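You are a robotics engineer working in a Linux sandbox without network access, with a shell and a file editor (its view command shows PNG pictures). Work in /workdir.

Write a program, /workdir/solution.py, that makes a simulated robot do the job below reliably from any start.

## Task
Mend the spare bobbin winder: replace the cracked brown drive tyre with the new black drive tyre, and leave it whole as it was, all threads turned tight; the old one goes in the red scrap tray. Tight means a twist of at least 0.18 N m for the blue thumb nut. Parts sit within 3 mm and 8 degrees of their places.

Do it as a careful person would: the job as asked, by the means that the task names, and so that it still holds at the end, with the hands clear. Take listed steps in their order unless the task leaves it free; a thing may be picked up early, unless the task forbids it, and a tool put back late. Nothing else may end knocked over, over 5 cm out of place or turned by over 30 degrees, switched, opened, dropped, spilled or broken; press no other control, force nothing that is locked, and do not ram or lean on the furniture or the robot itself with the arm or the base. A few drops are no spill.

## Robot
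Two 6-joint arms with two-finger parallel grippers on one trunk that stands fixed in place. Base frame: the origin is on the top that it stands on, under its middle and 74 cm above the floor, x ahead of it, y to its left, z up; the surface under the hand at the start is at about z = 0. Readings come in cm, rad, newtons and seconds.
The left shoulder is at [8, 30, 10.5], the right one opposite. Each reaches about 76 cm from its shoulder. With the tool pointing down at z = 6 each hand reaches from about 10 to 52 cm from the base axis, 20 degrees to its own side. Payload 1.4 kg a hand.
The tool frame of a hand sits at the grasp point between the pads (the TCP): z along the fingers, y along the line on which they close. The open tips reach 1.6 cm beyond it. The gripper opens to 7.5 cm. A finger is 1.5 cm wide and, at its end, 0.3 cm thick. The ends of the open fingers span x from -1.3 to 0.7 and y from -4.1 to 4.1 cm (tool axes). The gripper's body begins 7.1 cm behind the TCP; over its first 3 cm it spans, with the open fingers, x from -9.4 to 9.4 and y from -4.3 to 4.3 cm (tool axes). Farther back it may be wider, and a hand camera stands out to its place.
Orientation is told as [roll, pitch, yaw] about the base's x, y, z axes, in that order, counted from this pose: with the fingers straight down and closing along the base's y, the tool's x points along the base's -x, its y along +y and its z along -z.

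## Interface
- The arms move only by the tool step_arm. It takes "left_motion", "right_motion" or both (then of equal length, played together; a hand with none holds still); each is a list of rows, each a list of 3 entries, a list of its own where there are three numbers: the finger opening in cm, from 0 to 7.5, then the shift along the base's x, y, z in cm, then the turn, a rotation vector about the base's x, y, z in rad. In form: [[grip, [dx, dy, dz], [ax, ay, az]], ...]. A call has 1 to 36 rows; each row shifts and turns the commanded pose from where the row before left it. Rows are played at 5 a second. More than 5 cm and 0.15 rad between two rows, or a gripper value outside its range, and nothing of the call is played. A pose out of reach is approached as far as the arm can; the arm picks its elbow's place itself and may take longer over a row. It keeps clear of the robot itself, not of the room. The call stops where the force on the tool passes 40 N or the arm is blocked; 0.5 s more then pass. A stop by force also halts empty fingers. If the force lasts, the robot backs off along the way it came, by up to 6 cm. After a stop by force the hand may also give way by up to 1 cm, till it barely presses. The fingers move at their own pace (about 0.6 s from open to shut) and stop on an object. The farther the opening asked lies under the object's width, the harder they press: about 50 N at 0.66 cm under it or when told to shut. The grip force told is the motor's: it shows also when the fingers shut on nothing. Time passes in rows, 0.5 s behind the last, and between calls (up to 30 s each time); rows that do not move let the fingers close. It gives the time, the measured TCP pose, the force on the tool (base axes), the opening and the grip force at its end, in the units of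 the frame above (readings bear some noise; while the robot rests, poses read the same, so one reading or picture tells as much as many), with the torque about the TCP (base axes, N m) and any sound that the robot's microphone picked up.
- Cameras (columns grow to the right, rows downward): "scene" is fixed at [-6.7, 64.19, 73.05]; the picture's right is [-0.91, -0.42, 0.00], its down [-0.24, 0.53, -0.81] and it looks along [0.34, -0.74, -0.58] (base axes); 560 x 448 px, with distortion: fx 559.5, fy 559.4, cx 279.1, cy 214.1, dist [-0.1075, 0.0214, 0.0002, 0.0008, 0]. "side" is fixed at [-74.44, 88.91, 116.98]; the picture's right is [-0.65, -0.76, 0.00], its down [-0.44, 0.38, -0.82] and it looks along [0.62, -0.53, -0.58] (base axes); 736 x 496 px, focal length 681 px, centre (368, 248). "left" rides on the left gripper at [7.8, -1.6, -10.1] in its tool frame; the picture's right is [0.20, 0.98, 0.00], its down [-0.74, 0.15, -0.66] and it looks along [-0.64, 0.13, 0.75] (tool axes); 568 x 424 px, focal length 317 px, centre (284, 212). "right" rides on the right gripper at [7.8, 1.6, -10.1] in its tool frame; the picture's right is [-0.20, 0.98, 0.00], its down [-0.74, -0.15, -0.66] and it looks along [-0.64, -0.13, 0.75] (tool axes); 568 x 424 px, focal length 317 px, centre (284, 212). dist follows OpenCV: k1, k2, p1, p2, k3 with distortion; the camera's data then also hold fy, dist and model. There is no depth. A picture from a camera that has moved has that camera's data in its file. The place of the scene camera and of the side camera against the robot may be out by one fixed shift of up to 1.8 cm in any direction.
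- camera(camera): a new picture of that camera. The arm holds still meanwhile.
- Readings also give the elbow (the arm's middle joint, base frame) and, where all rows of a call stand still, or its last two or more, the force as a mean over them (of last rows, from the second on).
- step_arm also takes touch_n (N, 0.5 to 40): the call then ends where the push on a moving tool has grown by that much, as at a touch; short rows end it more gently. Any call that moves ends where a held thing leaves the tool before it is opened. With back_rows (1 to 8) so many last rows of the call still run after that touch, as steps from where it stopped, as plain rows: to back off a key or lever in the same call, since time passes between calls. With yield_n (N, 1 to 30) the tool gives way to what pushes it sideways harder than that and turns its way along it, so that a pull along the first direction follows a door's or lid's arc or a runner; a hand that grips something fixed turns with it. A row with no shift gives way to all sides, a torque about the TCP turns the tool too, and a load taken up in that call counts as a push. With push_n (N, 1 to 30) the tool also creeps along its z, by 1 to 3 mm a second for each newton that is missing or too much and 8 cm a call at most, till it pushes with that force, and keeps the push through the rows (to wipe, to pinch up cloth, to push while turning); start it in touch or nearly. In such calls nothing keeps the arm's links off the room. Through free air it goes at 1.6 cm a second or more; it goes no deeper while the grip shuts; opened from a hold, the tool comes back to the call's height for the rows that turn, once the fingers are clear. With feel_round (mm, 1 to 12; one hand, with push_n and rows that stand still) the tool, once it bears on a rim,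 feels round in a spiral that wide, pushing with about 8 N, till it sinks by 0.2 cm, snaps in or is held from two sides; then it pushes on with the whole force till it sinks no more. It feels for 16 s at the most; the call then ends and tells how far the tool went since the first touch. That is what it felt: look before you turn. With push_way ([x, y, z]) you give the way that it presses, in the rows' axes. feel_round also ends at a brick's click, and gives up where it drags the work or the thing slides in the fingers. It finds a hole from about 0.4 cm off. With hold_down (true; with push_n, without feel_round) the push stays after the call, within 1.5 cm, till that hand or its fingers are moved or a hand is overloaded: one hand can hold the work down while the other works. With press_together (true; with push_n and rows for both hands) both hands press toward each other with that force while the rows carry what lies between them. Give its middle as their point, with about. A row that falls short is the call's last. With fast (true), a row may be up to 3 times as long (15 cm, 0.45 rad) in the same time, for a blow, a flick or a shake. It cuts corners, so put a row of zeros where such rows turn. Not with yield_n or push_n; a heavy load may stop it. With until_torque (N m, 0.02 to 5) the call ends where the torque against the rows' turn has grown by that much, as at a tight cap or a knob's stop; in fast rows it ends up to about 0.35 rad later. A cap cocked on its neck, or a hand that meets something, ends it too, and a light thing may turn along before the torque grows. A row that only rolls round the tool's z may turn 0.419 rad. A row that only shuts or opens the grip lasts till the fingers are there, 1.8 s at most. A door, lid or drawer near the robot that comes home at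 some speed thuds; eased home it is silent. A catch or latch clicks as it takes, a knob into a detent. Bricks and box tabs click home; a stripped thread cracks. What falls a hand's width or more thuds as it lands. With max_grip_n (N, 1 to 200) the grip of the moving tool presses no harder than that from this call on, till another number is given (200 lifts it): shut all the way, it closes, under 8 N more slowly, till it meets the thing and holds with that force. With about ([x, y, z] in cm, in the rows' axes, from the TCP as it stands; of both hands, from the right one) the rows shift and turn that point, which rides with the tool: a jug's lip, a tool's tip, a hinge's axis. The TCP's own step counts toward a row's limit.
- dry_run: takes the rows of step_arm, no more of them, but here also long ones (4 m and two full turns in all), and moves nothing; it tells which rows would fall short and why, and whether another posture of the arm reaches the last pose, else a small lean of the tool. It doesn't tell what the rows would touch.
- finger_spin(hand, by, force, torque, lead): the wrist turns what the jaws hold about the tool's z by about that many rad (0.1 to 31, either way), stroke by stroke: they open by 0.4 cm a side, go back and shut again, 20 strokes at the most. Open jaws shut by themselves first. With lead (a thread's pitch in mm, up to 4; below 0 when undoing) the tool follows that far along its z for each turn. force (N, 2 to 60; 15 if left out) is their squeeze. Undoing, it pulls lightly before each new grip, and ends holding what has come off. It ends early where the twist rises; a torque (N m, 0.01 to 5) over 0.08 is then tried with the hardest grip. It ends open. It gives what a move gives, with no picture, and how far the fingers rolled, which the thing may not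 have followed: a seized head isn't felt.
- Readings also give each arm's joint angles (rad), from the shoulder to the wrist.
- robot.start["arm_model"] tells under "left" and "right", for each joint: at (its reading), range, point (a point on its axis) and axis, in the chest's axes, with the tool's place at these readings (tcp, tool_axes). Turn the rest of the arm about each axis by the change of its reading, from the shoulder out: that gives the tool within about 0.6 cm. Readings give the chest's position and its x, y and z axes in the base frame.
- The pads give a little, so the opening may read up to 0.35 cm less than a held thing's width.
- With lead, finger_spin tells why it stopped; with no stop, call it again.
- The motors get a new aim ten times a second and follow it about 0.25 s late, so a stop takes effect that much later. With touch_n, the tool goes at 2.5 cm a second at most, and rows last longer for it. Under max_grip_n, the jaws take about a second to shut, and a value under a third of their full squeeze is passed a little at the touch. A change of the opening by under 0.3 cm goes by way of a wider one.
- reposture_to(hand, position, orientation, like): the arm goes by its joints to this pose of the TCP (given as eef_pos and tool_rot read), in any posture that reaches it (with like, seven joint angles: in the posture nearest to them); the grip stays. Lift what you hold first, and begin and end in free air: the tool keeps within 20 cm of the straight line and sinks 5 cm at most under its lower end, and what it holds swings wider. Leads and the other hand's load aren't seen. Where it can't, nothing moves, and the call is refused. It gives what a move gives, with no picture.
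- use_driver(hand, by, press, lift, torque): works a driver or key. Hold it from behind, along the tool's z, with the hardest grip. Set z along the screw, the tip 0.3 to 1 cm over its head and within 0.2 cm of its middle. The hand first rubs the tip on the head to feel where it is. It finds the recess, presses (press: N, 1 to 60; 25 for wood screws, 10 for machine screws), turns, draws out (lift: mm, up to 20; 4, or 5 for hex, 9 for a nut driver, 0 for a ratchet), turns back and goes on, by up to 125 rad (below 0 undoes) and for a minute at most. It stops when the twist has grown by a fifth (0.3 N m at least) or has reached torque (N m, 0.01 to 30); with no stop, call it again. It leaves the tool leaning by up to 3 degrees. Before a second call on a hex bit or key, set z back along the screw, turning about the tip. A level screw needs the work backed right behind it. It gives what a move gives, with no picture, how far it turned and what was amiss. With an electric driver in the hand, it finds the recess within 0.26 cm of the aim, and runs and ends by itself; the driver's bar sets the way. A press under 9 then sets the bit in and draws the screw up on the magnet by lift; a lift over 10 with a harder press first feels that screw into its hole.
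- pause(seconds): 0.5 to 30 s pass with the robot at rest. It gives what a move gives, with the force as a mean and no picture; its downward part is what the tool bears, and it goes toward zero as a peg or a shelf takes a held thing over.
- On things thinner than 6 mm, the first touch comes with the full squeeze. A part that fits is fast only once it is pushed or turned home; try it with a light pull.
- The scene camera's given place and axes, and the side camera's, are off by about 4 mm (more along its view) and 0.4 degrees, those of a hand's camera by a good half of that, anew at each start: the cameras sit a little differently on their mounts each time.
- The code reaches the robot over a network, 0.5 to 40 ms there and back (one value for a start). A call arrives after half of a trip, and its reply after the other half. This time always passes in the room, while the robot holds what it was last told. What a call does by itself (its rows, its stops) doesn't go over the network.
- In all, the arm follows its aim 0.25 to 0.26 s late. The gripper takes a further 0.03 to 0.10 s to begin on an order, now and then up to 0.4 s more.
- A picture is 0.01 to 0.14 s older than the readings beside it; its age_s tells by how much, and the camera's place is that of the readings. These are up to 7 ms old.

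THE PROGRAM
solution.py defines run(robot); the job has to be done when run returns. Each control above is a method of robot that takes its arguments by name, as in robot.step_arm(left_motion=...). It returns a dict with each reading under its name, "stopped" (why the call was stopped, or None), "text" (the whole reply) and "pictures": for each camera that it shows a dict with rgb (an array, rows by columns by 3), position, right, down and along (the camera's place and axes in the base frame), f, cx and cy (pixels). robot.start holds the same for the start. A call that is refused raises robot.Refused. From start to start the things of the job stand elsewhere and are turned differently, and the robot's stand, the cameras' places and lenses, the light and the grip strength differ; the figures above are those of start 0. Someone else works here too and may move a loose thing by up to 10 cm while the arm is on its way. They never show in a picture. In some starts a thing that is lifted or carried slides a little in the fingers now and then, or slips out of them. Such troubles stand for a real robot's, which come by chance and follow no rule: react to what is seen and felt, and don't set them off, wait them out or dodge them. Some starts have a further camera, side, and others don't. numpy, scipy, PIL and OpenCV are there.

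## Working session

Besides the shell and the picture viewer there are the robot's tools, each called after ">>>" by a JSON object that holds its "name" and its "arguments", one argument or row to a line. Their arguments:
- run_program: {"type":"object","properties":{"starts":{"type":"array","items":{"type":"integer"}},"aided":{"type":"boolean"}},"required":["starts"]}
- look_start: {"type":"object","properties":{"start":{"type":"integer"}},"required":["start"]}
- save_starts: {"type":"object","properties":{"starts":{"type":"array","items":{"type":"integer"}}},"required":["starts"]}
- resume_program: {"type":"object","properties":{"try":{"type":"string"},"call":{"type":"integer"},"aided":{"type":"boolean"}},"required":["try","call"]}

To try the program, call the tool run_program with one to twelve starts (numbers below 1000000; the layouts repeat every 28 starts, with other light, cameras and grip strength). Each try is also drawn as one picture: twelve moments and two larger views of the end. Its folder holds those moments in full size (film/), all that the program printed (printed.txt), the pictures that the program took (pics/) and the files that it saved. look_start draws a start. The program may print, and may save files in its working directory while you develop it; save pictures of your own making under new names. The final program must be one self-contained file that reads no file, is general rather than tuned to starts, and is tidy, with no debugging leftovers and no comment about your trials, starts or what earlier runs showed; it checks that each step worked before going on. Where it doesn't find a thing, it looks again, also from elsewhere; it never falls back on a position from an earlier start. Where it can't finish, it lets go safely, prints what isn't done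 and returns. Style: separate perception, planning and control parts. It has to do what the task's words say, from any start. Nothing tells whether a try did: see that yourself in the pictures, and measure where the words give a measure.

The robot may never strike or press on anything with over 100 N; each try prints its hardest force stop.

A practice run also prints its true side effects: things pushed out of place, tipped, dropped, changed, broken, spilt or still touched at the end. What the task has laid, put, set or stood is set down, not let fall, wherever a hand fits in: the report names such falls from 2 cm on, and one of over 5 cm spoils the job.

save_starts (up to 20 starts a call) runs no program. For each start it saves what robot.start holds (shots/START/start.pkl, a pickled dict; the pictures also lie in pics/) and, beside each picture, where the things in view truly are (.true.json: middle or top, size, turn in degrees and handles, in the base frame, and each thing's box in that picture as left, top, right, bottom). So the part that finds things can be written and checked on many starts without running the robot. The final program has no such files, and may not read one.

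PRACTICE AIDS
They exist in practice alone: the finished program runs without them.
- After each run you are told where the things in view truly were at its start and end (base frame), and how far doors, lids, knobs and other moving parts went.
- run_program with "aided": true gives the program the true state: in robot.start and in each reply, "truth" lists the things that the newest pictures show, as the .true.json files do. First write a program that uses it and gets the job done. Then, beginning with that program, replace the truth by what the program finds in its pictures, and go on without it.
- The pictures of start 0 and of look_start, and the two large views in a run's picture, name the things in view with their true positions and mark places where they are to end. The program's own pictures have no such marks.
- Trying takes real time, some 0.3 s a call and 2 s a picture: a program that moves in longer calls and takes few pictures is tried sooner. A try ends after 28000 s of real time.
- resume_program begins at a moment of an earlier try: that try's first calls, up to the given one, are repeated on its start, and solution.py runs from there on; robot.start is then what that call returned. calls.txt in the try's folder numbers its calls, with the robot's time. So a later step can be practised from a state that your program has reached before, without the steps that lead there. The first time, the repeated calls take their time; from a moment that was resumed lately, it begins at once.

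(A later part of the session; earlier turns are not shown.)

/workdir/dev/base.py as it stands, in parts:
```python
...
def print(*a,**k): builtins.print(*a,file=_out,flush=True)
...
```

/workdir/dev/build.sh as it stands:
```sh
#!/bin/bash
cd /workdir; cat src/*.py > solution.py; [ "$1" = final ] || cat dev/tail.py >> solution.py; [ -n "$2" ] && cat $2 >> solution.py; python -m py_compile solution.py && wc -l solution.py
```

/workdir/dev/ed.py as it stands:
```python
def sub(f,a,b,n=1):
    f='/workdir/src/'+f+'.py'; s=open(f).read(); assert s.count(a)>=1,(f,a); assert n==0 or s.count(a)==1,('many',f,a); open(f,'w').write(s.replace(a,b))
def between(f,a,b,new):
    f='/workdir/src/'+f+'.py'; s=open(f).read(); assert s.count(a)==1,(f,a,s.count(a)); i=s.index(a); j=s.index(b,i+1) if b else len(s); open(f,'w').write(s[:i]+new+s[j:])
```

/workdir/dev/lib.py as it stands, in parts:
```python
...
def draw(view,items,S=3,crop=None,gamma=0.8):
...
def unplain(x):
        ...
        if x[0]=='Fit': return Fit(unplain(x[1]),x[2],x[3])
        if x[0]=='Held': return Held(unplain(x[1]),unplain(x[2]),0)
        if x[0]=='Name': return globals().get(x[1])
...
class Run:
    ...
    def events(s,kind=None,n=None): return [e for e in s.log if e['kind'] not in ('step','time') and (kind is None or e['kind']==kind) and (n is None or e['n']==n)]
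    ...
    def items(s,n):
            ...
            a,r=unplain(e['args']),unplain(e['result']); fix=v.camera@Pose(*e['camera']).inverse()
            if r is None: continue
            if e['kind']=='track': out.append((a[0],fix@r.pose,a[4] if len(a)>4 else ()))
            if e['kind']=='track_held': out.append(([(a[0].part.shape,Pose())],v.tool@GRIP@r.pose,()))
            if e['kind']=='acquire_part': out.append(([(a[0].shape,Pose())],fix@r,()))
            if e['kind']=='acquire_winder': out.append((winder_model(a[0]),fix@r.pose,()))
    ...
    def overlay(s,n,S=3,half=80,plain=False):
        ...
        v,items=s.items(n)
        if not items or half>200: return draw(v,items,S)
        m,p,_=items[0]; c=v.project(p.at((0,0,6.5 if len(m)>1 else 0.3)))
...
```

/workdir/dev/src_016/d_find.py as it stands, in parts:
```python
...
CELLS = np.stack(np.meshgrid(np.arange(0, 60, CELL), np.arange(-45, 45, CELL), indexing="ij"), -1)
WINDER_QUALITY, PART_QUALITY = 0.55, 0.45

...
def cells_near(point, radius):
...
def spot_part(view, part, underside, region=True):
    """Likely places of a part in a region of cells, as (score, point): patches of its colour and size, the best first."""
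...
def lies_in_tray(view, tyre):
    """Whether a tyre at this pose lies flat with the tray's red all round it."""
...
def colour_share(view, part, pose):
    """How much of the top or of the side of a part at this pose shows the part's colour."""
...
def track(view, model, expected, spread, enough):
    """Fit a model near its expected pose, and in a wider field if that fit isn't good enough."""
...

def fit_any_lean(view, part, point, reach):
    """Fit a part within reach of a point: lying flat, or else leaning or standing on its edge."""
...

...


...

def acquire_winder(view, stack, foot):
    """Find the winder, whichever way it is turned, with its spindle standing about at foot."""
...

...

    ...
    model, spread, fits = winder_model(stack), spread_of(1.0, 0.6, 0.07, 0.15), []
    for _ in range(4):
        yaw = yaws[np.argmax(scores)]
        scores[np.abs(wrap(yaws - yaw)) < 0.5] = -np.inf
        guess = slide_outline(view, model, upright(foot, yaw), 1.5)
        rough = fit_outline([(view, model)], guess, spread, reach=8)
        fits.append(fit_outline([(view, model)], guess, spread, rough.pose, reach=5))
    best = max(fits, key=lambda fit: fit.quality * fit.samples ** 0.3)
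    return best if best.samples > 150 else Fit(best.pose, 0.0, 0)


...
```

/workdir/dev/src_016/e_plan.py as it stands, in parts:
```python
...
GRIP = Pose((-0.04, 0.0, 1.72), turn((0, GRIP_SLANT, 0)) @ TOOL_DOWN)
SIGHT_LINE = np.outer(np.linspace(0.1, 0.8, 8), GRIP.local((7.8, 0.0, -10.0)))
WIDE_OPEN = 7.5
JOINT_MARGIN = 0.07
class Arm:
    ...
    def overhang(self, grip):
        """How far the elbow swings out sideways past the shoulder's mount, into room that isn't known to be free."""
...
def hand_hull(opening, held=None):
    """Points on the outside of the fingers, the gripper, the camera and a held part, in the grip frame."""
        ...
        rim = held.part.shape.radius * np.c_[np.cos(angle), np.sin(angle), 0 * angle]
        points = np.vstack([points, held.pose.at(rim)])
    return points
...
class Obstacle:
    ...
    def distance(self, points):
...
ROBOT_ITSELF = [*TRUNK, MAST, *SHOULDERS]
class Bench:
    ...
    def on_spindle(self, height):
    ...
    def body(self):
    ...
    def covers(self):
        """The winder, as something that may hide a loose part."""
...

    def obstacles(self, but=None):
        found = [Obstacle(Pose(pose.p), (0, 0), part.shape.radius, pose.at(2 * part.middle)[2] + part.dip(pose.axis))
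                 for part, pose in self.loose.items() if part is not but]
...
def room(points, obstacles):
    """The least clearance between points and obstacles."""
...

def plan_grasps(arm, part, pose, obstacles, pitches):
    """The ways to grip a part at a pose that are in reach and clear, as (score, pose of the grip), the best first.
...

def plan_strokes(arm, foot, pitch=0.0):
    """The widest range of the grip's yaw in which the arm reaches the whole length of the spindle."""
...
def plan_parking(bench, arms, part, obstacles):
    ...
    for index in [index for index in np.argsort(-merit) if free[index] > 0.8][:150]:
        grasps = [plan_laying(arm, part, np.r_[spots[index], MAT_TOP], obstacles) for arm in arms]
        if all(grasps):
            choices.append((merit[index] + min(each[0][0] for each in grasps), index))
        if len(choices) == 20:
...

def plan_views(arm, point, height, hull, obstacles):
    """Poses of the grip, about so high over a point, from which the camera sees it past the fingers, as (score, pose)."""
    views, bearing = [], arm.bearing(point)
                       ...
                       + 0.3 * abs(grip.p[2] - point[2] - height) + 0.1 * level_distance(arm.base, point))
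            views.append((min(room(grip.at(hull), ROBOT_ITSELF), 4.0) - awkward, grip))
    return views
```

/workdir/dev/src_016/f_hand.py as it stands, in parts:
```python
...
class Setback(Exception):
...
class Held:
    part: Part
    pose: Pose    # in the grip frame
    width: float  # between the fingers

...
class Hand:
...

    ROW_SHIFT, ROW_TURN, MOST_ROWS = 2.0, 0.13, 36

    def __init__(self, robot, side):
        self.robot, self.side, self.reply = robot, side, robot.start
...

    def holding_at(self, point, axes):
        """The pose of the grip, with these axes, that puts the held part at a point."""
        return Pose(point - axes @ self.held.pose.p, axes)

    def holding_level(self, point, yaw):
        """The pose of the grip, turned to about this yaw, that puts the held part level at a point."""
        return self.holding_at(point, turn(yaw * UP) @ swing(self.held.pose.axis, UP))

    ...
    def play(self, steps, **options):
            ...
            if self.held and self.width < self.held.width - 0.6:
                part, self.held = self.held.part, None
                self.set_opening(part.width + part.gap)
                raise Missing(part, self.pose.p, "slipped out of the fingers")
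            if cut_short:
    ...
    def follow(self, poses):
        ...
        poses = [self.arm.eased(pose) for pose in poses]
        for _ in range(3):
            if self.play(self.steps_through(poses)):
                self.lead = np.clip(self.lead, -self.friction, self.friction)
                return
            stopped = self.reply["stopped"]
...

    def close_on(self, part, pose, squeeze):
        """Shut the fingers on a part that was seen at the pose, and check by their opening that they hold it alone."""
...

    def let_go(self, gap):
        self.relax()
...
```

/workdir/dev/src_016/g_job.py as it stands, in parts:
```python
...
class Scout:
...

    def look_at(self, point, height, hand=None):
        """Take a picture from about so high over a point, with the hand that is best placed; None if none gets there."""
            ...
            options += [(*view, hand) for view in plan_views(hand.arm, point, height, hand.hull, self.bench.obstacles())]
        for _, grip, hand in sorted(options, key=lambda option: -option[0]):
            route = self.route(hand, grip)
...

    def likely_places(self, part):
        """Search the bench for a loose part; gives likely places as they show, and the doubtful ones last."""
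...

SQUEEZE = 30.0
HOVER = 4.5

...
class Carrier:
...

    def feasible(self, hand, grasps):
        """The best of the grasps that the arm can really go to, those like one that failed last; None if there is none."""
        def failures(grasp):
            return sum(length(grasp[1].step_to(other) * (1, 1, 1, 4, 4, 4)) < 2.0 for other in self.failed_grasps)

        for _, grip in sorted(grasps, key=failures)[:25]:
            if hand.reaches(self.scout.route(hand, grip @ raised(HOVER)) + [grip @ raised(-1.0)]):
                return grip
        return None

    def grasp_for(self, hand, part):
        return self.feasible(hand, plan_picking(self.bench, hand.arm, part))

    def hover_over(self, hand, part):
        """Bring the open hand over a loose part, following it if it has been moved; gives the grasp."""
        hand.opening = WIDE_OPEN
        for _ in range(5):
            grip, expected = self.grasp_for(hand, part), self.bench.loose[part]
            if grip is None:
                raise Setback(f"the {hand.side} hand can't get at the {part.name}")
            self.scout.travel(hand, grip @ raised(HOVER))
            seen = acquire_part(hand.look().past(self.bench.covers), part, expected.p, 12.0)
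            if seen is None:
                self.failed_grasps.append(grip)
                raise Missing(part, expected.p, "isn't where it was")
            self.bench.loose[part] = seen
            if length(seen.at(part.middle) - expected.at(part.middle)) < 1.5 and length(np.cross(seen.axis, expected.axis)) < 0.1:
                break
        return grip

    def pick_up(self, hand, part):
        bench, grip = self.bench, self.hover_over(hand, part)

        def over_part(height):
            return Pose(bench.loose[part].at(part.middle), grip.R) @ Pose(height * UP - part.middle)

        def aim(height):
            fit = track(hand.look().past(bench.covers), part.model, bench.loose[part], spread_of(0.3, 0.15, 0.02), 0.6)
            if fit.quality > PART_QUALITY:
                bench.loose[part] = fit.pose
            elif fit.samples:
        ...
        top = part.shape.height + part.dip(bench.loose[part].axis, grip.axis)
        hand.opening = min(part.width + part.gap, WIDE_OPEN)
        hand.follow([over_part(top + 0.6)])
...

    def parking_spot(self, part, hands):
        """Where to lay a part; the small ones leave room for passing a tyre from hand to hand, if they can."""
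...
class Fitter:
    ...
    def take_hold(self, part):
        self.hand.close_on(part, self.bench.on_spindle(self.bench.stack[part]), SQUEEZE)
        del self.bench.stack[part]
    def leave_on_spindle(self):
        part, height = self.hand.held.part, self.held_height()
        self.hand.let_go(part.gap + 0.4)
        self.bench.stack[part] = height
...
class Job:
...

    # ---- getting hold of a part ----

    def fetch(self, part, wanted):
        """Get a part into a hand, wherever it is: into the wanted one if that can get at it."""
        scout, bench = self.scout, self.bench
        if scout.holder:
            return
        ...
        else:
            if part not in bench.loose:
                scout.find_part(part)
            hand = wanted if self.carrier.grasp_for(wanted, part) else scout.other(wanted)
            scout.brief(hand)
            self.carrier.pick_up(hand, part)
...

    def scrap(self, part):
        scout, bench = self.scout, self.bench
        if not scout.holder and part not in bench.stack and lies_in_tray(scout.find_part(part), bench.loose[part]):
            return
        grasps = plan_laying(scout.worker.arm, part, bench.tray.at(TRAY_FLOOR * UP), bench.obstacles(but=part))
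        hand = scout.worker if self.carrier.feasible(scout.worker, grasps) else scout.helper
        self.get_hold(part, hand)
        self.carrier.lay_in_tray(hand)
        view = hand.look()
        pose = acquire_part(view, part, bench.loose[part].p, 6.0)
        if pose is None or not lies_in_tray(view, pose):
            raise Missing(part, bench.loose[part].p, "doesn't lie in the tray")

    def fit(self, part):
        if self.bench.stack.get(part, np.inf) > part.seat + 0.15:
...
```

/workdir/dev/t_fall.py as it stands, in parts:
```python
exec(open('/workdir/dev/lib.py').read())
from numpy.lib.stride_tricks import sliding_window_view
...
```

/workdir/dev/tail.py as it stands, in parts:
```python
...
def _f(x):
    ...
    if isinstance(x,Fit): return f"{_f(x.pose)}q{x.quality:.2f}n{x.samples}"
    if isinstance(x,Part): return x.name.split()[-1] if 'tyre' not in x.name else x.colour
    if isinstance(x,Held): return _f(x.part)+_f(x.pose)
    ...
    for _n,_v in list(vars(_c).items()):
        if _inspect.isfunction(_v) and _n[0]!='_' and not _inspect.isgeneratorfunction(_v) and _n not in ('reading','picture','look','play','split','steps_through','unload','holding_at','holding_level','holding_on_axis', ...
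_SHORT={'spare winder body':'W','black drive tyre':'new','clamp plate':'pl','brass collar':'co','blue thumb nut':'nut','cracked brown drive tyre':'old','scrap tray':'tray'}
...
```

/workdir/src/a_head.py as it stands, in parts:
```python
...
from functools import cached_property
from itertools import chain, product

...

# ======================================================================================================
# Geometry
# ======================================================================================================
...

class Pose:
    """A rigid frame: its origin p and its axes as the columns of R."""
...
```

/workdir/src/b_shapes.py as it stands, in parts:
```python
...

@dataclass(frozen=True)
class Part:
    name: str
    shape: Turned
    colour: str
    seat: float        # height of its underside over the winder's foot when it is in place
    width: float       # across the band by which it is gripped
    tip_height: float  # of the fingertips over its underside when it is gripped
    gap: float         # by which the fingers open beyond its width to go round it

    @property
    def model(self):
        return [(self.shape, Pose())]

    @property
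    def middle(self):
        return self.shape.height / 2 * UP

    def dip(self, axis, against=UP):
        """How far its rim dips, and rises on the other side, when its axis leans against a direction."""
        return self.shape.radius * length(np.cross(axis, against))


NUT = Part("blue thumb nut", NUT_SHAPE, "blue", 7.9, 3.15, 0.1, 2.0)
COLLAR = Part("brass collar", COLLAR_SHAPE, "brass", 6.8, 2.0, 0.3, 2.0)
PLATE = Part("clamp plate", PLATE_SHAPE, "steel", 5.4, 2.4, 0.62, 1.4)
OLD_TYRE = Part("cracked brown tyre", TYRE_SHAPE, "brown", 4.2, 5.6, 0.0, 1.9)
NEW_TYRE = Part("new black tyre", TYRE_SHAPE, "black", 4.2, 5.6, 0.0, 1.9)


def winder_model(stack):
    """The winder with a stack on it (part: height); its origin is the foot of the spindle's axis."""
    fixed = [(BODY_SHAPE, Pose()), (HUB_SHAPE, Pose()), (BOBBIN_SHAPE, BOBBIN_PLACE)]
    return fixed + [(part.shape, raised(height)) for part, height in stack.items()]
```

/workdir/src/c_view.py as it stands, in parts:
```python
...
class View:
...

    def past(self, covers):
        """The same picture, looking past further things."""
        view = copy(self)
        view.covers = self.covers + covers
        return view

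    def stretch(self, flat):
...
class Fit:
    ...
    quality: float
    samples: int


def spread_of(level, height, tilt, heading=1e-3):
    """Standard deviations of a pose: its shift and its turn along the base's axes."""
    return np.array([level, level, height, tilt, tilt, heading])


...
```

```bash
cd /workdir && python - <<'E'
exec(open('dev/ed.py').read())
between('b_shapes','''@dataclass(frozen=True)
class Part:''','def winder_model','''@dataclass(frozen=True)
class Band:
    """A band round a part by which it can be gripped."""
    width: float
    height: float   # of its middle over the part's underside
    depth: float    # by which the fingertips go past its middle
    opening: float  # of the fingers as they go round it


@dataclass(frozen=True)
class Part:
    name: str
    shape: Turned
    colour: str
    seat: float       # height of its underside over the winder's foot when it is in place
    band: Band
    rim: Band = None  # a part that has a right way up is turned over by this

    @property
    def model(self):
        return [(self.shape, Pose())]

    @property
    def middle(self):
        return self.shape.height / 2 * UP

    @property
    def tip_height(self):
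        return self.band.height - self.band.depth

    def extent(self, axis, way):
        """How far it stands out from its origin in a direction, with its axis pointing as given."""
        along, across = axis @ way, length(np.cross(axis, way))
        return max(radius * across + max(bottom * along, top * along) for radius, bottom, top in self.shape.drums)

    def ground(self, pose):
        """The point under it on which it rests at a pose."""
        return pose.p - self.extent(pose.axis, -UP) * UP


TREAD = Band(5.6, 0.56, 0.56, 7.5)
NUT = Part("blue thumb nut", NUT_SHAPE, "blue", 7.9, Band(3.15, 0.8, 0.7, 5.15))
COLLAR = Part("brass collar", COLLAR_SHAPE, "brass", 6.8, Band(2.0, 0.6, 0.3, 4.0))
PLATE = Part("clamp plate", PLATE_SHAPE, "steel", 5.4, Band(2.4, 0.95, 0.33, 3.8), Band(4.6, 0.15, 0.6, 6.8))
OLD_TYRE = Part("cracked brown tyre", TYRE_SHAPE, "brown", 4.2, TREAD)
NEW_TYRE = Part("new black tyre", TYRE_SHAPE, "black", 4.2, TREAD)


''')
sub('c_view','''    samples: int

''','''    samples: int

    @property
    def merit(self):
        return self.quality * self.samples ** 0.3

''')
sub('c_view','''    def past(self, covers):
        """The same picture, looking past further things."""
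        view = copy(self)
        view.covers = self.covers + covers
        return view
''','''    def past(self, covers):
        """The same picture, with these covers."""
        view = copy(self)
        view.covers = covers
        return view
''')
sub('a_head','''class Pose:''','''def all_round(count):
    """Directions spread evenly over the sphere, from straight up to straight down."""
    index = np.arange(count)
    up, heading = 1 - 2 * index / (count - 0.99), index * np.pi * (3 - np.sqrt(5))
    return np.c_[np.sqrt(1 - up ** 2) * np.cos(heading), np.sqrt(1 - up ** 2) * np.sin(heading), up]


class Pose:''')
sub('d_find','WINDER_QUALITY, PART_QUALITY = 0.55, 0.45','PART_QUALITY, WINDER_QUALITY, FALLEN_QUALITY, SURE_QUALITY = 0.45, 0.55, 0.6, 0.75')
sub('d_find','best = max(fits, key=lambda fit: fit.quality * fit.samples ** 0.3)','best = max(fits, key=lambda fit: fit.merit)')
between('d_find','def fit_any_lean(','def acquire_winder','''def fit_about(view, part, guess, reach):
    """Fit a part that lies about as guessed, within reach of that place."""
    spread = spread_of(1.0, 0.6, 0.05, 0.05 * length(guess.axis[:2]) + 1e-3)
    return fit_outline([(view, part.model)], slide_outline(view, part.model, guess, reach), spread, reach=5)


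def fit_fallen(view, part, grounds):
    """Fit a part that rests any way up near one of the points; seen edge on it would match any line, so that is left out."""
    def slant(axis, point):
        return np.abs(axis @ unit(view.camera.p - point))

    bare, axes = view.past([]), all_round(160)[:160 if part.rim else 88]
    for ground in grounds:
        guesses = []
        for axis in axes[slant(axes, ground) > 0.25]:
            pose = upright(ground + part.extent(axis, -UP) * UP, 0, axis)
            outline = Outline(bare, part.model, pose)
            if len(outline) > 35 * part.shape.radius:
                shift, vote = outline.sweep()
                guesses.append((vote, Pose(view.on_level(view.project(pose.p) + shift, pose.p[2]), pose.R), len(outline)))
        guesses.sort(key=lambda guess: -guess[0])
        in_sight = (pose for _, pose, samples in guesses if len(Outline(view, part.model, pose)) > 0.6 * samples)
        for pose in islice(in_sight, 3):
            fit = fit_outline([(view, part.model)], pose, spread_of(1.0, 0.4, 0.2, 0.2), reach=4)
            if slant(fit.pose.axis, fit.pose.p) > 0.2 and fit.samples > 55 * part.shape.radius:
                yield fit


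def acquire_part(view, part, expected, within, grounds=()):
    """The fits of a loose part in a close view, the best first.

    It may lie as expected or flat within a distance of that; failing these, any way up there or near the grounds.
    """
    def believable(fits, enough):
        return sorted((fit for fit in fits if fit.quality > enough and fit.samples > 35 * part.shape.radius
                       and colour_share(view, part, fit.pose) > 0.35), key=lambda fit: -fit.merit)

    ground = part.ground(expected)
    spots = [point for _, point in spot_part(view, part, ground[2], cells_near(ground, within))]
    fits = [fit_about(view, part, Pose(point), 0.8) for point in spots] + [fit_about(view, part, expected, 2.0)]
    fits = believable(fits, PART_QUALITY)
    best = fits[0].quality if fits else 0.0
    if best < SURE_QUALITY:
        fits = believable(fit_fallen(view, part, [ground, *spots, *grounds]), max(best + 0.04, FALLEN_QUALITY)) + fits
    return fits


def quality_in(views, part, pose):
    """How well a part that lies about at a pose agrees with several views."""
    fits = [fit_about(view, part, pose, 1.2) for view in views]
    return sum(fit.quality * fit.samples for fit in fits) / max(sum(fit.samples for fit in fits), 1)


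''')
sub('a_head','import chain, product','import chain, islice, product')
# ---- plan
sub('e_plan','''SIGHT_LINE = np.outer(np.linspace(0.1, 0.8, 8), GRIP.local((7.8, 0.0, -10.0)))
''','''EYE = GRIP.local((7.8, 0.0, -10.0))
''')
sub('e_plan','held.pose.at(rim)])','held.pose.at(rim), held.pose.at(2 * held.part.middle)])')
sub('e_plan','pose.at(2 * part.middle)[2] + part.dip(pose.axis))','pose.p[2] + part.extent(pose.axis, UP))')
sub('e_plan','''    def obstacles(self, but=None):''','''    def grounds(self, near, within):
        """A grid of points round a place on which a part may rest, on the mat or on the winder's body."""
        steps = np.arange(-10, 11, 5)
        points = [np.r_[near[:2] + step, MAT_TOP] for step in product(steps, steps) if length(step) <= within]
        return ([point for point in points if self.body.distance(point) > -1]
                + [point + BODY_HEIGHT * UP for point in points if self.body.distance(point) < 2])

    def obstacles(self, but=None):''')
between('e_plan','def plan_grasps(','def plan_strokes(','''@dataclass
class Grasp:
    score: float
    pose: Pose  # of the grip
    band: Band


def plan_grasps(arm, pose, band, pitch, obstacles, least_room=0.15):
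    """The grasps of a part at a pose that are in reach and clear, pitched about the line on which the fingers close."""
    middle, hull = pose.at(band.height * UP), hand_hull(band.opening)
    bearing, outward = arm.bearing(middle), 1.5 * unit(middle - arm.base)
    bulk, sight_line = np.linalg.norm(hull, axis=1) > 7, np.outer(np.linspace(0.1, 0.8, 8), EYE)
    for yaw in bearing + 0.15 * np.arange(-21, 21):
        grip = upright(middle, yaw, pose.axis) @ pitched(pitch) @ raised(-band.depth)
        if arm.margin(grip) < 0:
            continue
        margin = min(arm.margin(grip.shifted(shift)) for shift in (-outward, outward, outward + 5 * UP))
        points = grip.at(hull)
        clearance = min(room(points, obstacles), room(points, ROBOT_ITSELF) - 1.0, points[bulk, 2].min() - MAT_TOP - 1.0)
        if margin > 0 and clearance > least_room:
            blind = room(grip.at(sight_line), obstacles) < 0
            awkward = 0.3 * abs(wrap(grip.yaw - bearing)) + 8 * abs(grip.R[2, 1]) + 2 * arm.overhang(grip) + 3 * blind
            yield Grasp(min(clearance, 2.5, 20 * clearance - 2.85) + 6 * min(margin, 0.2) - awkward, grip, band)


def plan_picking(bench, arm, part):
    """The grasps of a loose part, the best first; the hand pitches against it where it can't get at it squarely."""
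    pose, grasps = bench.loose[part], []
    lean = angle_between(pose.axis, UP)
    obstacles = [thing for thing in bench.obstacles(but=part) if thing.top > part.ground(pose)[2] + 0.9]
    ways = [(part.band, pitch) for pitch in np.arange(-1.2, 1.1 if part.rim else 1.5, 0.2)]
    if part.rim and lean > 0.5:
        ways += [(part.rim, pitch) for pitch in np.arange(-2.6, 2.7, 0.2)]
    for band, pitch in ways:
        for grasp in plan_grasps(arm, pose if lean > 0.12 else Pose(pose.p), band, pitch, obstacles, -0.25):
            grasp.score -= 10 * abs(pitch) + 8 * angle_between(grasp.pose.axis, UP) ** 2
            grasps.append(grasp)
    return sorted(grasps, key=lambda grasp: -grasp.score)


def plan_laying(arm, part, band, spot, obstacles, held_pitch=0.0):
    """The grasps with which a held part is laid on a spot, the best first; where the hand can't level it, it leans."""
    grasps = []
    for pitch in [*np.linspace(held_pitch, 0, int(abs(held_pitch) / 0.1) + 1), -0.2]:
        rest = Pose(spot + part.extent(pitched(pitch - held_pitch).axis, -UP) * UP)
        for grasp in plan_grasps(arm, rest, band, pitch, obstacles):
            grasp.score -= 10 * abs(pitch - held_pitch)
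            grasps.append(grasp)
    return sorted(grasps, key=lambda grasp: -grasp.score)


''')
sub('e_plan','plan_laying(arm, part, np.r_[spots','plan_laying(arm, part, part.band, np.r_[spots')
sub('e_plan','each[0][0] for each','each[0].score for each')
sub('e_plan','''def plan_views(arm, point, height, hull, obstacles):
    """Poses of the grip, about so high over a point, from which the camera sees it past the fingers, as (score, pose)."""''','''def plan_views(arm, point, height, hull, obstacles, eyes):
    """Poses of the grip, about so high over a point, from which the camera sees it past the fingers, as (score, pose).

    eyes: places from which it has been seen already.
    """''')
sub('e_plan','''            views.append((min(room(grip.at(hull), ROBOT_ITSELF), 4.0) - awkward, grip))''','''            novelty = min([12.0] + [level_distance(grip.at(EYE), eye) for eye in eyes])
            views.append((min(room(grip.at(hull), ROBOT_ITSELF), 4.0) + 0.5 * novelty - awkward, grip))''')
# ---- hand
sub('f_hand','''    part: Part
    pose: Pose    #''','''    part: Part
    band: Band
    pose: Pose    #''')
sub('f_hand','''                part, self.held = self.held.part, None
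                self.set_opening(part.width + part.gap)
                raise Missing(part, self.pose.p,''','''                lost, self.held = self.held, None
                self.set_opening(lost.band.opening)
                raise Missing(lost.part, self.pose.p,''')
between('f_hand','    def close_on(','    def let_go','''    def close_on(self, part, band, pose):
        """Shut the fingers on a part that was seen at the pose, and check by their opening that they hold it alone."""
        self.relax()
        self.set_opening(0, max_grip_n=self.SQUEEZE)
        if not -0.5 < self.width - band.width < 0.06:
            self.set_opening(max(self.width, band.width) + 2)
            raise Missing(part, pose.p, "isn't between the fingers")
        inside = self.pose.inverse() @ pose
        self.held = Held(part, band, Pose(inside.p * (1, 0, 1), inside.R), self.width)

''')
sub('f_hand','''2.0, 0.13, 36
''','''2.0, 0.13, 36
    SQUEEZE = 30.0
''')
sub('g_job','SQUEEZE = 30.0\n','')
# ---- job
between('g_job','    def look_at(','''        for _, grip, hand in sorted''','''    def look_at(self, point, height, hand=None, unlike=()):
        """Take a picture from about so high over a point, unlike the views given; None if no hand gets there."""
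        hand, eyes, options = hand or self.holder, [view.camera.p for view in unlike], []
        for each in [hand] if hand else self.hands:
            if not each.held:
                each.opening = WIDE_OPEN
            options += [(*view, each) for view in plan_views(each.arm, point, height, each.hull, self.bench.obstacles(), eyes)]
''')
between('g_job','    def likely_places(','''# ======================================================================================================
# Control: handling''','''    def likely_places(self, part, near):
        """Search the bench for a loose part; gives likely places as they show, and the doubtful ones last."""
        doubtful = []
        for view in self.search_views(near):
            spots = self.spot_loose(view, part)
            yield from (point for score, point in spots if score > 0.7)
            doubtful += spots
        yield from (point for score, point in sorted(doubtful, key=lambda spot: -spot[0]) if score > 0.4)

    def examine(self, part, point, within, sides):
        """Look for a loose part round a point, from so many sides at least; gives the view that shows it, or None."""
        bench, views, found = self.bench, [], []
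        while len(views) < (3 if found else sides):
            view = self.look_at(point, 6.5 + within / 2, unlike=views)
            if view is None:
                break
            views.append(view.past(bench.covers))
            fits = [fit for fit in acquire_part(views[-1], part, Pose(point), within, bench.grounds(point, within))
                    if all(level_distance(fit.pose.p, other.p) > 2.0 for other in bench.loose.values())]
            if fits and fits[0].quality > SURE_QUALITY:
                bench.loose[part] = fits[0].pose
                return view
            found += [(fit.pose, view) for fit in fits[:3]]
        qualities = [quality_in(views, part, pose) for pose, _ in found]
        if max(qualities, default=0) < 0.55:
            return None
        bench.loose[part], view = found[np.argmax(qualities)]
        return view

    def find_part(self, part):
        """Find a loose part: round the point where it went missing, or else anywhere; gives the view that shows it."""
        missed, tried, view = self.bench.missed.get(part), [], None
        if missed is not None:
            for hand in (self.helper, self.worker):
                self.brief(hand)
            view = self.examine(part, np.r_[missed[:2], MAT_TOP], 10.0, 3)
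        places = self.likely_places(part, missed)
        while view is None:
            point = next(places, None)
            if point is None:
                raise Setback(f"the {part.name} can't be found")
            if all(length(point - other) > 2.5 for other in tried):
                tried.append(point)
                view = self.examine(part, point, 4.9, 1)
        return view


''')
between('g_job','    def feasible(','    def parking_spot(','''    def feasible(self, hand, grasps):
        """The best of the grasps that the arm can really go to, those like one that failed last; None if there is none."""
        def failures(grasp):
            return sum(length(grasp.pose.step_to(other) * (1, 1, 1, 4, 4, 4)) < 2.0 for other in self.failed_grasps)

        for grasp in sorted(grasps, key=lambda grasp: 4 * failures(grasp) - grasp.score)[:25]:
            if hand.reaches(self.scout.route(hand, grasp.pose @ raised(HOVER)) + [grasp.pose @ raised(-1.0)]):
                return grasp
        return None

    def grasp_for(self, hand, part):
        return self.feasible(hand, plan_picking(self.bench, hand.arm, part))

    def picker(self, part, wanted):
        """The hand that is to pick a loose part up: the wanted one, unless the other gets at it far better."""
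        grasp, other = self.grasp_for(wanted, part), self.scout.other(wanted)
        if grasp is None:
            return other
        rival = grasp.score < -6 and self.grasp_for(other, part)
        return other if rival and rival.score > grasp.score + 3 else wanted

    def look_for(self, hand, part):
        """Take a picture of a loose part; if it lies by the winder, take the hand's bearings from that too."""
        if self.bench.body.distance(self.bench.loose[part].p) < part.shape.radius:
            with suppress(Setback):
                return self.scout.watch_winder(hand).past(self.bench.covers)
        return hand.look().past(self.bench.covers)

    def hover_over(self, hand, part):
        """Bring the open hand over a loose part, following it if it has been moved; gives the grasp."""
        hand.opening = WIDE_OPEN
        for _ in range(5):
            grasp, expected = self.grasp_for(hand, part), self.bench.loose[part]
            if grasp is None:
                raise Missing(part, expected.p, f"lies where the {hand.side} hand can't get at it")
            self.scout.travel(hand, grasp.pose @ raised(HOVER))
            fits = acquire_part(self.look_for(hand, part), part, expected, 12.0)
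            if not fits:
                self.failed_grasps.append(grasp.pose)
                raise Missing(part, expected.p, "isn't where it was")
            seen = self.bench.loose[part] = fits[0].pose
            if length(seen.p - expected.p) < 1.5 and angle_between(seen.axis, expected.axis) < 0.1:
                break
        return grasp

    def pick_up(self, hand, part):
        loose, grasp = self.bench.loose, self.hover_over(hand, part)
        band, axis = grasp.band, grasp.pose.axis

        def over_band(height):
            return Pose(loose[part].at(band.height * UP) + height * axis, grasp.pose.R)

        def aim(height):
            fit = track(self.look_for(hand, part), part.model, loose[part], spread_of(0.3, 0.15, 0.02), 0.6)
            if fit.quality > PART_QUALITY:
                loose[part] = fit.pose
            elif fit.samples:
                raise Missing(part, loose[part].p, "isn't where it was")
            return over_band(height)

        self.failed_grasps.append(grasp.pose)
        top = part.extent(loose[part].axis, axis) - band.height * loose[part].axis @ axis
        hand.opening = band.opening
        hand.follow([over_band(top + 0.6)])
        steer(hand, lambda: aim(top + 0.5), 0.25)
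        hand.follow([over_band(0.4 - band.depth)])
        hand.feel_along(-axis, over_band(-0.2 - band.depth).local(hand.pose.p)[2])
        hand.relax()
        miss = hand.pose.local(aim(-band.depth).p)
        if abs(miss[0]) > 0.3 + 0.06 * band.width or not -0.4 < miss[2] < 0.85:
            raise Missing(part, loose[part].p, "isn't between the fingers")
        hand.close_on(part, band, loose.pop(part))
        hand.follow([hand.pose.shifted(2.0 * UP)])
        hand.look()
        self.failed_grasps.clear()

    def carry_over(self, hand, spot):
        """Carry the held part to where it can be lowered on to a spot, and look down; None if it can't get there."""
        held = hand.held
        grasp = self.feasible(hand, plan_laying(hand.arm, held.part, held.band, spot, self.bench.obstacles(), held.pitch))
        if grasp is None:
            return None
        self.scout.travel(hand, hand.holding_over(spot + 3.5 * UP, grasp.pose.R))
        return hand.look()

    def set_down(self, hand, spot):
        """Lower the held part from over a spot until it rests there, and let go."""
        part = hand.held.part
        hand.follow([hand.holding_over(spot + 1.0 * UP, hand.pose.R)])
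        if not hand.feel_along(-UP, 3.2):
            raise Setback(f"nothing bears the {part.name} where it was to be set down")
        rest = Pose(part.ground(hand.pose @ hand.held.pose))
        hand.let_go(1.2)
        self.bench.loose[part] = rest
        hand.follow([hand.pose.shifted(HOVER * UP)])

''')
sub('f_hand','''    def holding_at(self, point, axes):
        """The pose of the grip, with these axes, that puts the held part at a point."""
        return Pose(point - axes @ self.held.pose.p, axes)
''','''    def holding_over(self, point, axes):
        """The pose of the grip, with these axes, at which the held part would rest on a point."""
        return Pose(point - self.held.part.ground(Pose(R=axes) @ self.held.pose), axes)
''')
sub('f_hand','''        return self.holding_at(point, turn(yaw * UP) @ swing(self.held.pose.axis, UP))''','''        axes = turn(yaw * UP) @ swing(self.held.pose.axis, UP)
        return Pose(point - axes @ self.held.pose.p, axes)''')
sub('g_job','hand.opening = min(part.width + part.gap, WIDE_OPEN)','hand.opening = part.band.opening')
sub('g_job','self.hand.close_on(part, self.bench.on_spindle(self.bench.stack[part]), SQUEEZE)','self.hand.close_on(part, part.band, self.bench.on_spindle(self.bench.stack[part]))')
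sub('g_job','self.hand.let_go(part.gap + 0.4)','self.hand.let_go(part.band.opening - part.band.width + 0.4)')
sub('g_job','''            hand = wanted if self.carrier.grasp_for(wanted, part) else scout.other(wanted)
''','''            hand = self.carrier.picker(part, wanted)
''')
sub('g_job','''        for _ in range(3):
            self.fetch(part, wanted)
            holder = self.scout.holder
            if holder is wanted and abs(holder.held.pitch) < 0.25:''','''        for _ in range(4):
            self.fetch(part, wanted)
            holder = self.scout.holder
            if holder is wanted and holder.held.band is part.band and abs(holder.held.pitch) < 0.25:''')
between('g_job','    def scrap(','    def fit(','''    def scrap(self, part):
        scout, bench = self.scout, self.bench
        if self.is_lost(part) and part not in bench.stack and lies_in_tray(scout.find_part(part), bench.loose[part]):
            return
        grasps = plan_laying(scout.worker.arm, part, part.band, bench.tray.at(TRAY_FLOOR * UP), bench.obstacles(but=part))
        hand = scout.worker if self.carrier.feasible(scout.worker, grasps) else scout.helper
        self.get_hold(part, hand)
        self.carrier.lay_in_tray(hand)
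        view = hand.look()
        if not any(lies_in_tray(view, fit.pose) for fit in acquire_part(view, part, bench.loose[part], 6.0)[:1]):
            raise Missing(part, bench.loose[part].p, "doesn't lie in the tray")

''')
sub('g_job','''    # ---- getting hold of a part ----

''','''    # ---- getting hold of a part ----

    def is_lost(self, part):
        return not self.scout.holder and part not in self.bench.loose and part not in self.bench.stack

''')
sub('g_job','self.is_lost(part) and part not in bench.stack and','self.is_lost(part) and')
sub('g_job','''            if part not in bench.loose:
                scout.find_part(part)''','''            if self.is_lost(part):
                scout.find_part(part)''')
s=open('dev/tail.py').read()
s=s.replace("'holding_at',","'holding_over','is_lost','look_for',").replace("    if isinstance(x,Part): return x.name","    if isinstance(x,Grasp): return f'{_f(x.pose)}s{x.score:.1f}b{x.band.width}'\n    if isinstance(x,list) and x and isinstance(x[0],Fit): return _f(tuple(x[:2]))\n    if isinstance(x,Part): return x.name")
open('dev/tail.py','w').write(s)
s=open('dev/lib.py').read()
s=s.replace("Held(unplain(x[1]),unplain(x[2]),0)","Held(unplain(x[1]),None,unplain(x[2]),0)").replace("if r is None: continue","if r is None or r==[]: continue").replace("out.append(([(a[0].shape,Pose())],fix@r,()))","out.append((a[0].model,fix@(r[0].pose if isinstance(r,list) else r),()))")
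s=s.replace("if not items or half>200: return draw(v,items,S)","if not items or half>200: return draw(v,[] if plain else items,S*half/284)")
open('dev/lib.py','w').write(s)
E
grep -n "\.width\b\|\.gap\|\.dip\|holding_at\|SQUEEZE" src/*.py | grep -v "self.width\|band.width"; dev/build.sh
cat > dev/t_acq.py <<'E'
exec(open('/workdir/dev/t_fall.py').read().split('def sphere')[0])
Q={}
for d in sorted(sum([glob.glob(f'/workdir/runs/{a}') for a in sys.argv[1:]],[])):
    nm=d.split('/')[-1]; r=Run(f"{int(nm[:3])}.{nm[9:]}")
    for e in r.events('acquire_part'):
        part,near,within=unplain(e['args'])[:3]; old=unplain(e['result']); k=[k for k in KEY if KEY[k] is part][0]
        if isinstance(old,list): old=old[0].pose if old else None
        b,T=bench_at(r,e['n'],part); t=T[k]; near=near if isinstance(near,Pose) else Pose(near)
        if level_distance(near.p,t[0])>within+2: continue
        t0=time.time(); F=acquire_part(r.view(e).past(b.covers),part,near,within); f=F[0] if F else None
        tilt=f and np.degrees(angle_between(f.pose.axis,UP)); tt=t[2] if part is PLATE else min(t[2],180-t[2])
        if f and tt<5: Q.setdefault(k,[]).append(f.quality)
        if not f or f.quality<.75 or abs(tilt-tt)>8 or length(f.pose.at(part.middle)-t[0])>3:
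            print(nm[:3],nm[9:],e['n'],k,'true',t[0],t[2],'new',f and (f.pose.at(part.middle).round(1).tolist(),round(tilt),round(float(f.quality),2),f.samples),f'{time.time()-t0:.1f}s')
print({k:np.percentile(v,[0,10,50]).round(2).tolist() for k,v in Q.items()})
E
(timeout 550 python dev/t_acq.py '016*' '012*' > /tmp/a.txt 2>&1 &) ; timeout 550 python dev/t_acq.py '013*' 2>&1 | tail -30; sleep 20; tail -20 /tmp/a.txt; python dev/t_replay.py 16.141
```

```text
src/f_hand.py:37:    SQUEEZE = 30.0
src/f_hand.py:211:        self.set_opening(0, max_grip_n=self.SQUEEZE)
2163 solution.py
013 112 199 pl true [31.9, -10.6, 5.8] 19 new None 0.7s
013 114 391 nut true [26.7, 9.2, 2.0] 0 new ([26.2, 8.0, 2.2], 0, 0.74, 118) 0.7s
013 116 421 nut true [35.4, 12.3, 2.0] 0 new ([35.2, 12.0, 2.0], 0, 0.73, 119) 0.6s
013 117 354 nut true [40.5, 13.0, 2.8] 90 new None 0.5s
013 117 369 nut true [40.5, 13.0, 2.8] 90 new None 0.6s
013 117 384 nut true [40.5, 13.0, 2.8] 90 new None 0.5s
013 117 396 nut true [40.5, 13.0, 2.8] 90 new ([40.5, 13.1, 2.9], 94, 0.75, 102) 0.6s
013 117 408 nut true [40.5, 13.0, 2.8] 90 new ([40.6, 13.1, 3.0], 84, 0.69, 119) 0.7s
013 118 162 nut true [32.1, -12.0, 2.8] 90 new ([31.2, -13.0, 3.6], 95, 0.64, 86) 0.8s
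013 118 177 nut true [32.1, -12.0, 2.8] 90 new ([31.5, -13.1, 3.5], 114, 0.7, 87) 0.9s
013 118 183 nut true [32.1, -12.0, 2.8] 90 new ([31.0, -13.4, 3.4], 96, 0.62, 86) 0.7s
013 118 195 nut true [32.1, -12.0, 2.8] 90 new ([32.0, -13.0, 3.0], 94, 0.73, 121) 0.8s
013 118 204 nut true [32.1, -12.0, 2.8] 90 new ([31.1, -13.4, 3.3], 98, 0.64, 86) 0.8s
013 118 216 nut true [32.1, -12.0, 2.8] 90 new ([31.5, -13.0, 3.6], 112, 0.7, 88) 0.8s
013 118 219 nut true [32.1, -12.0, 2.8] 90 new ([31.1, -13.0, 3.5], 95, 0.64, 86) 0.6s
013 118 234 nut true [32.1, -12.0, 2.8] 90 new ([31.6, -13.1, 3.4], 113, 0.69, 88) 0.7s
013 118 237 nut true [32.1, -12.0, 2.8] 90 new ([31.1, -13.0, 3.5], 96, 0.65, 86) 0.7s
013 119 175 pl true [37.1, 1.4, 3.5] 73 new ([36.7, 0.7, 3.5], 75, 0.74, 156) 0.8s
013 125 125 nut true [36.5, 5.2, 2.8] 90 new ([37.2, 4.8, 1.4], 1, 0.54, 82) 0.6s
013 125 129 nut true [36.5, 5.2, 2.8] 90 new ([36.5, 5.6, 3.6], 96, 0.6, 96) 0.6s
013 125 147 nut true [36.5, 5.2, 2.8] 90 new ([37.0, 5.3, 2.0], 1, 0.53, 86) 0.6s
013 125 151 nut true [36.5, 5.2, 2.8] 90 new None 0.5s
013 125 159 nut true [36.5, 5.2, 2.8] 90 new ([36.9, 5.3, 2.1], 1, 0.51, 84) 0.6s
013 130 131 nut true [30.4, 8.7, 2.0] 0 new ([29.8, 8.2, 2.3], 1, 0.73, 115) 0.9s
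013 130 135 nut true [30.4, 8.7, 2.0] 0 new ([29.7, 8.0, 2.1], 0, 0.74, 118) 0.8s
013 130 474 nut true [30.4, -0.8, 2.0] 0 new ([29.5, -0.9, 2.0], 3, 0.75, 117) 0.6s
013 132 150 co true [35.9, 6.7, 5.0] 0 new ([38.0, 5.6, 2.0], 0, 0.67, 37) 0.6s
013 132 295 old true [26.3, -4.7, 4.0] 0 new None 0.5s
013 132 299 old true [26.3, -4.7, 4.0] 0 new ([26.1, -1.9, 5.0], 6, 0.89, 256) 0.8s
{'nut': [0.73, 0.74, 0.77], 'new': [0.79, 0.81, 0.89], 'old': [0.88, 0.89, 0.91], 'pl': [0.79, 0.8, 0.83], 'co': [0.67, 0.82, 0.89]}
012 110 342 nut true [39.6, 9.3, 2.0] 0 new ([39.6, 10.3, 2.1], 0, 0.74, 118) 0.8s
012 95 349 nut true [31.2, 9.7, 2.0] 0 new ([31.5, 10.1, 2.0], 0, 0.74, 117) 0.9s
016 120 279 pl true [30.5, 6.8, 3.5] 63 new None 1.2s
016 120 283 pl true [30.5, 6.8, 3.5] 63 new None 1.0s
016 141 341 nut true [34.7, 13.7, 2.0] 0 new ([34.8, 13.8, 1.9], 0, 0.74, 117) 0.6s
016 150 457 nut true [25.4, 4.9, 2.0] 0 new ([26.2, 6.8, 2.0], 1, 0.73, 118) 0.7s
016 157 418 nut true [39.4, 5.9, 2.0] 0 new ([39.4, 5.7, 2.0], 1, 0.74, 119) 0.7s
{'old': [0.87, 0.89, 0.92], 'new': [0.79, 0.83, 0.87], 'pl': [0.77, 0.8, 0.83], 'co': [0.83, 0.84, 0.9], 'nut': [0.73, 0.74, 0.76]}
16.141 {'acquire_winder': (2, [0.0, 0.0]), 'spot_tray': (2, [0.0, 0.0]), 'track': (76, [0.02, 0.18]), 'height_on_spindle': (25, [0.01, 0.05]), 'track_held': (40, [0.02, 0.11]), 'lies_in_tray': (1, [0.0, 0.0])}
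```

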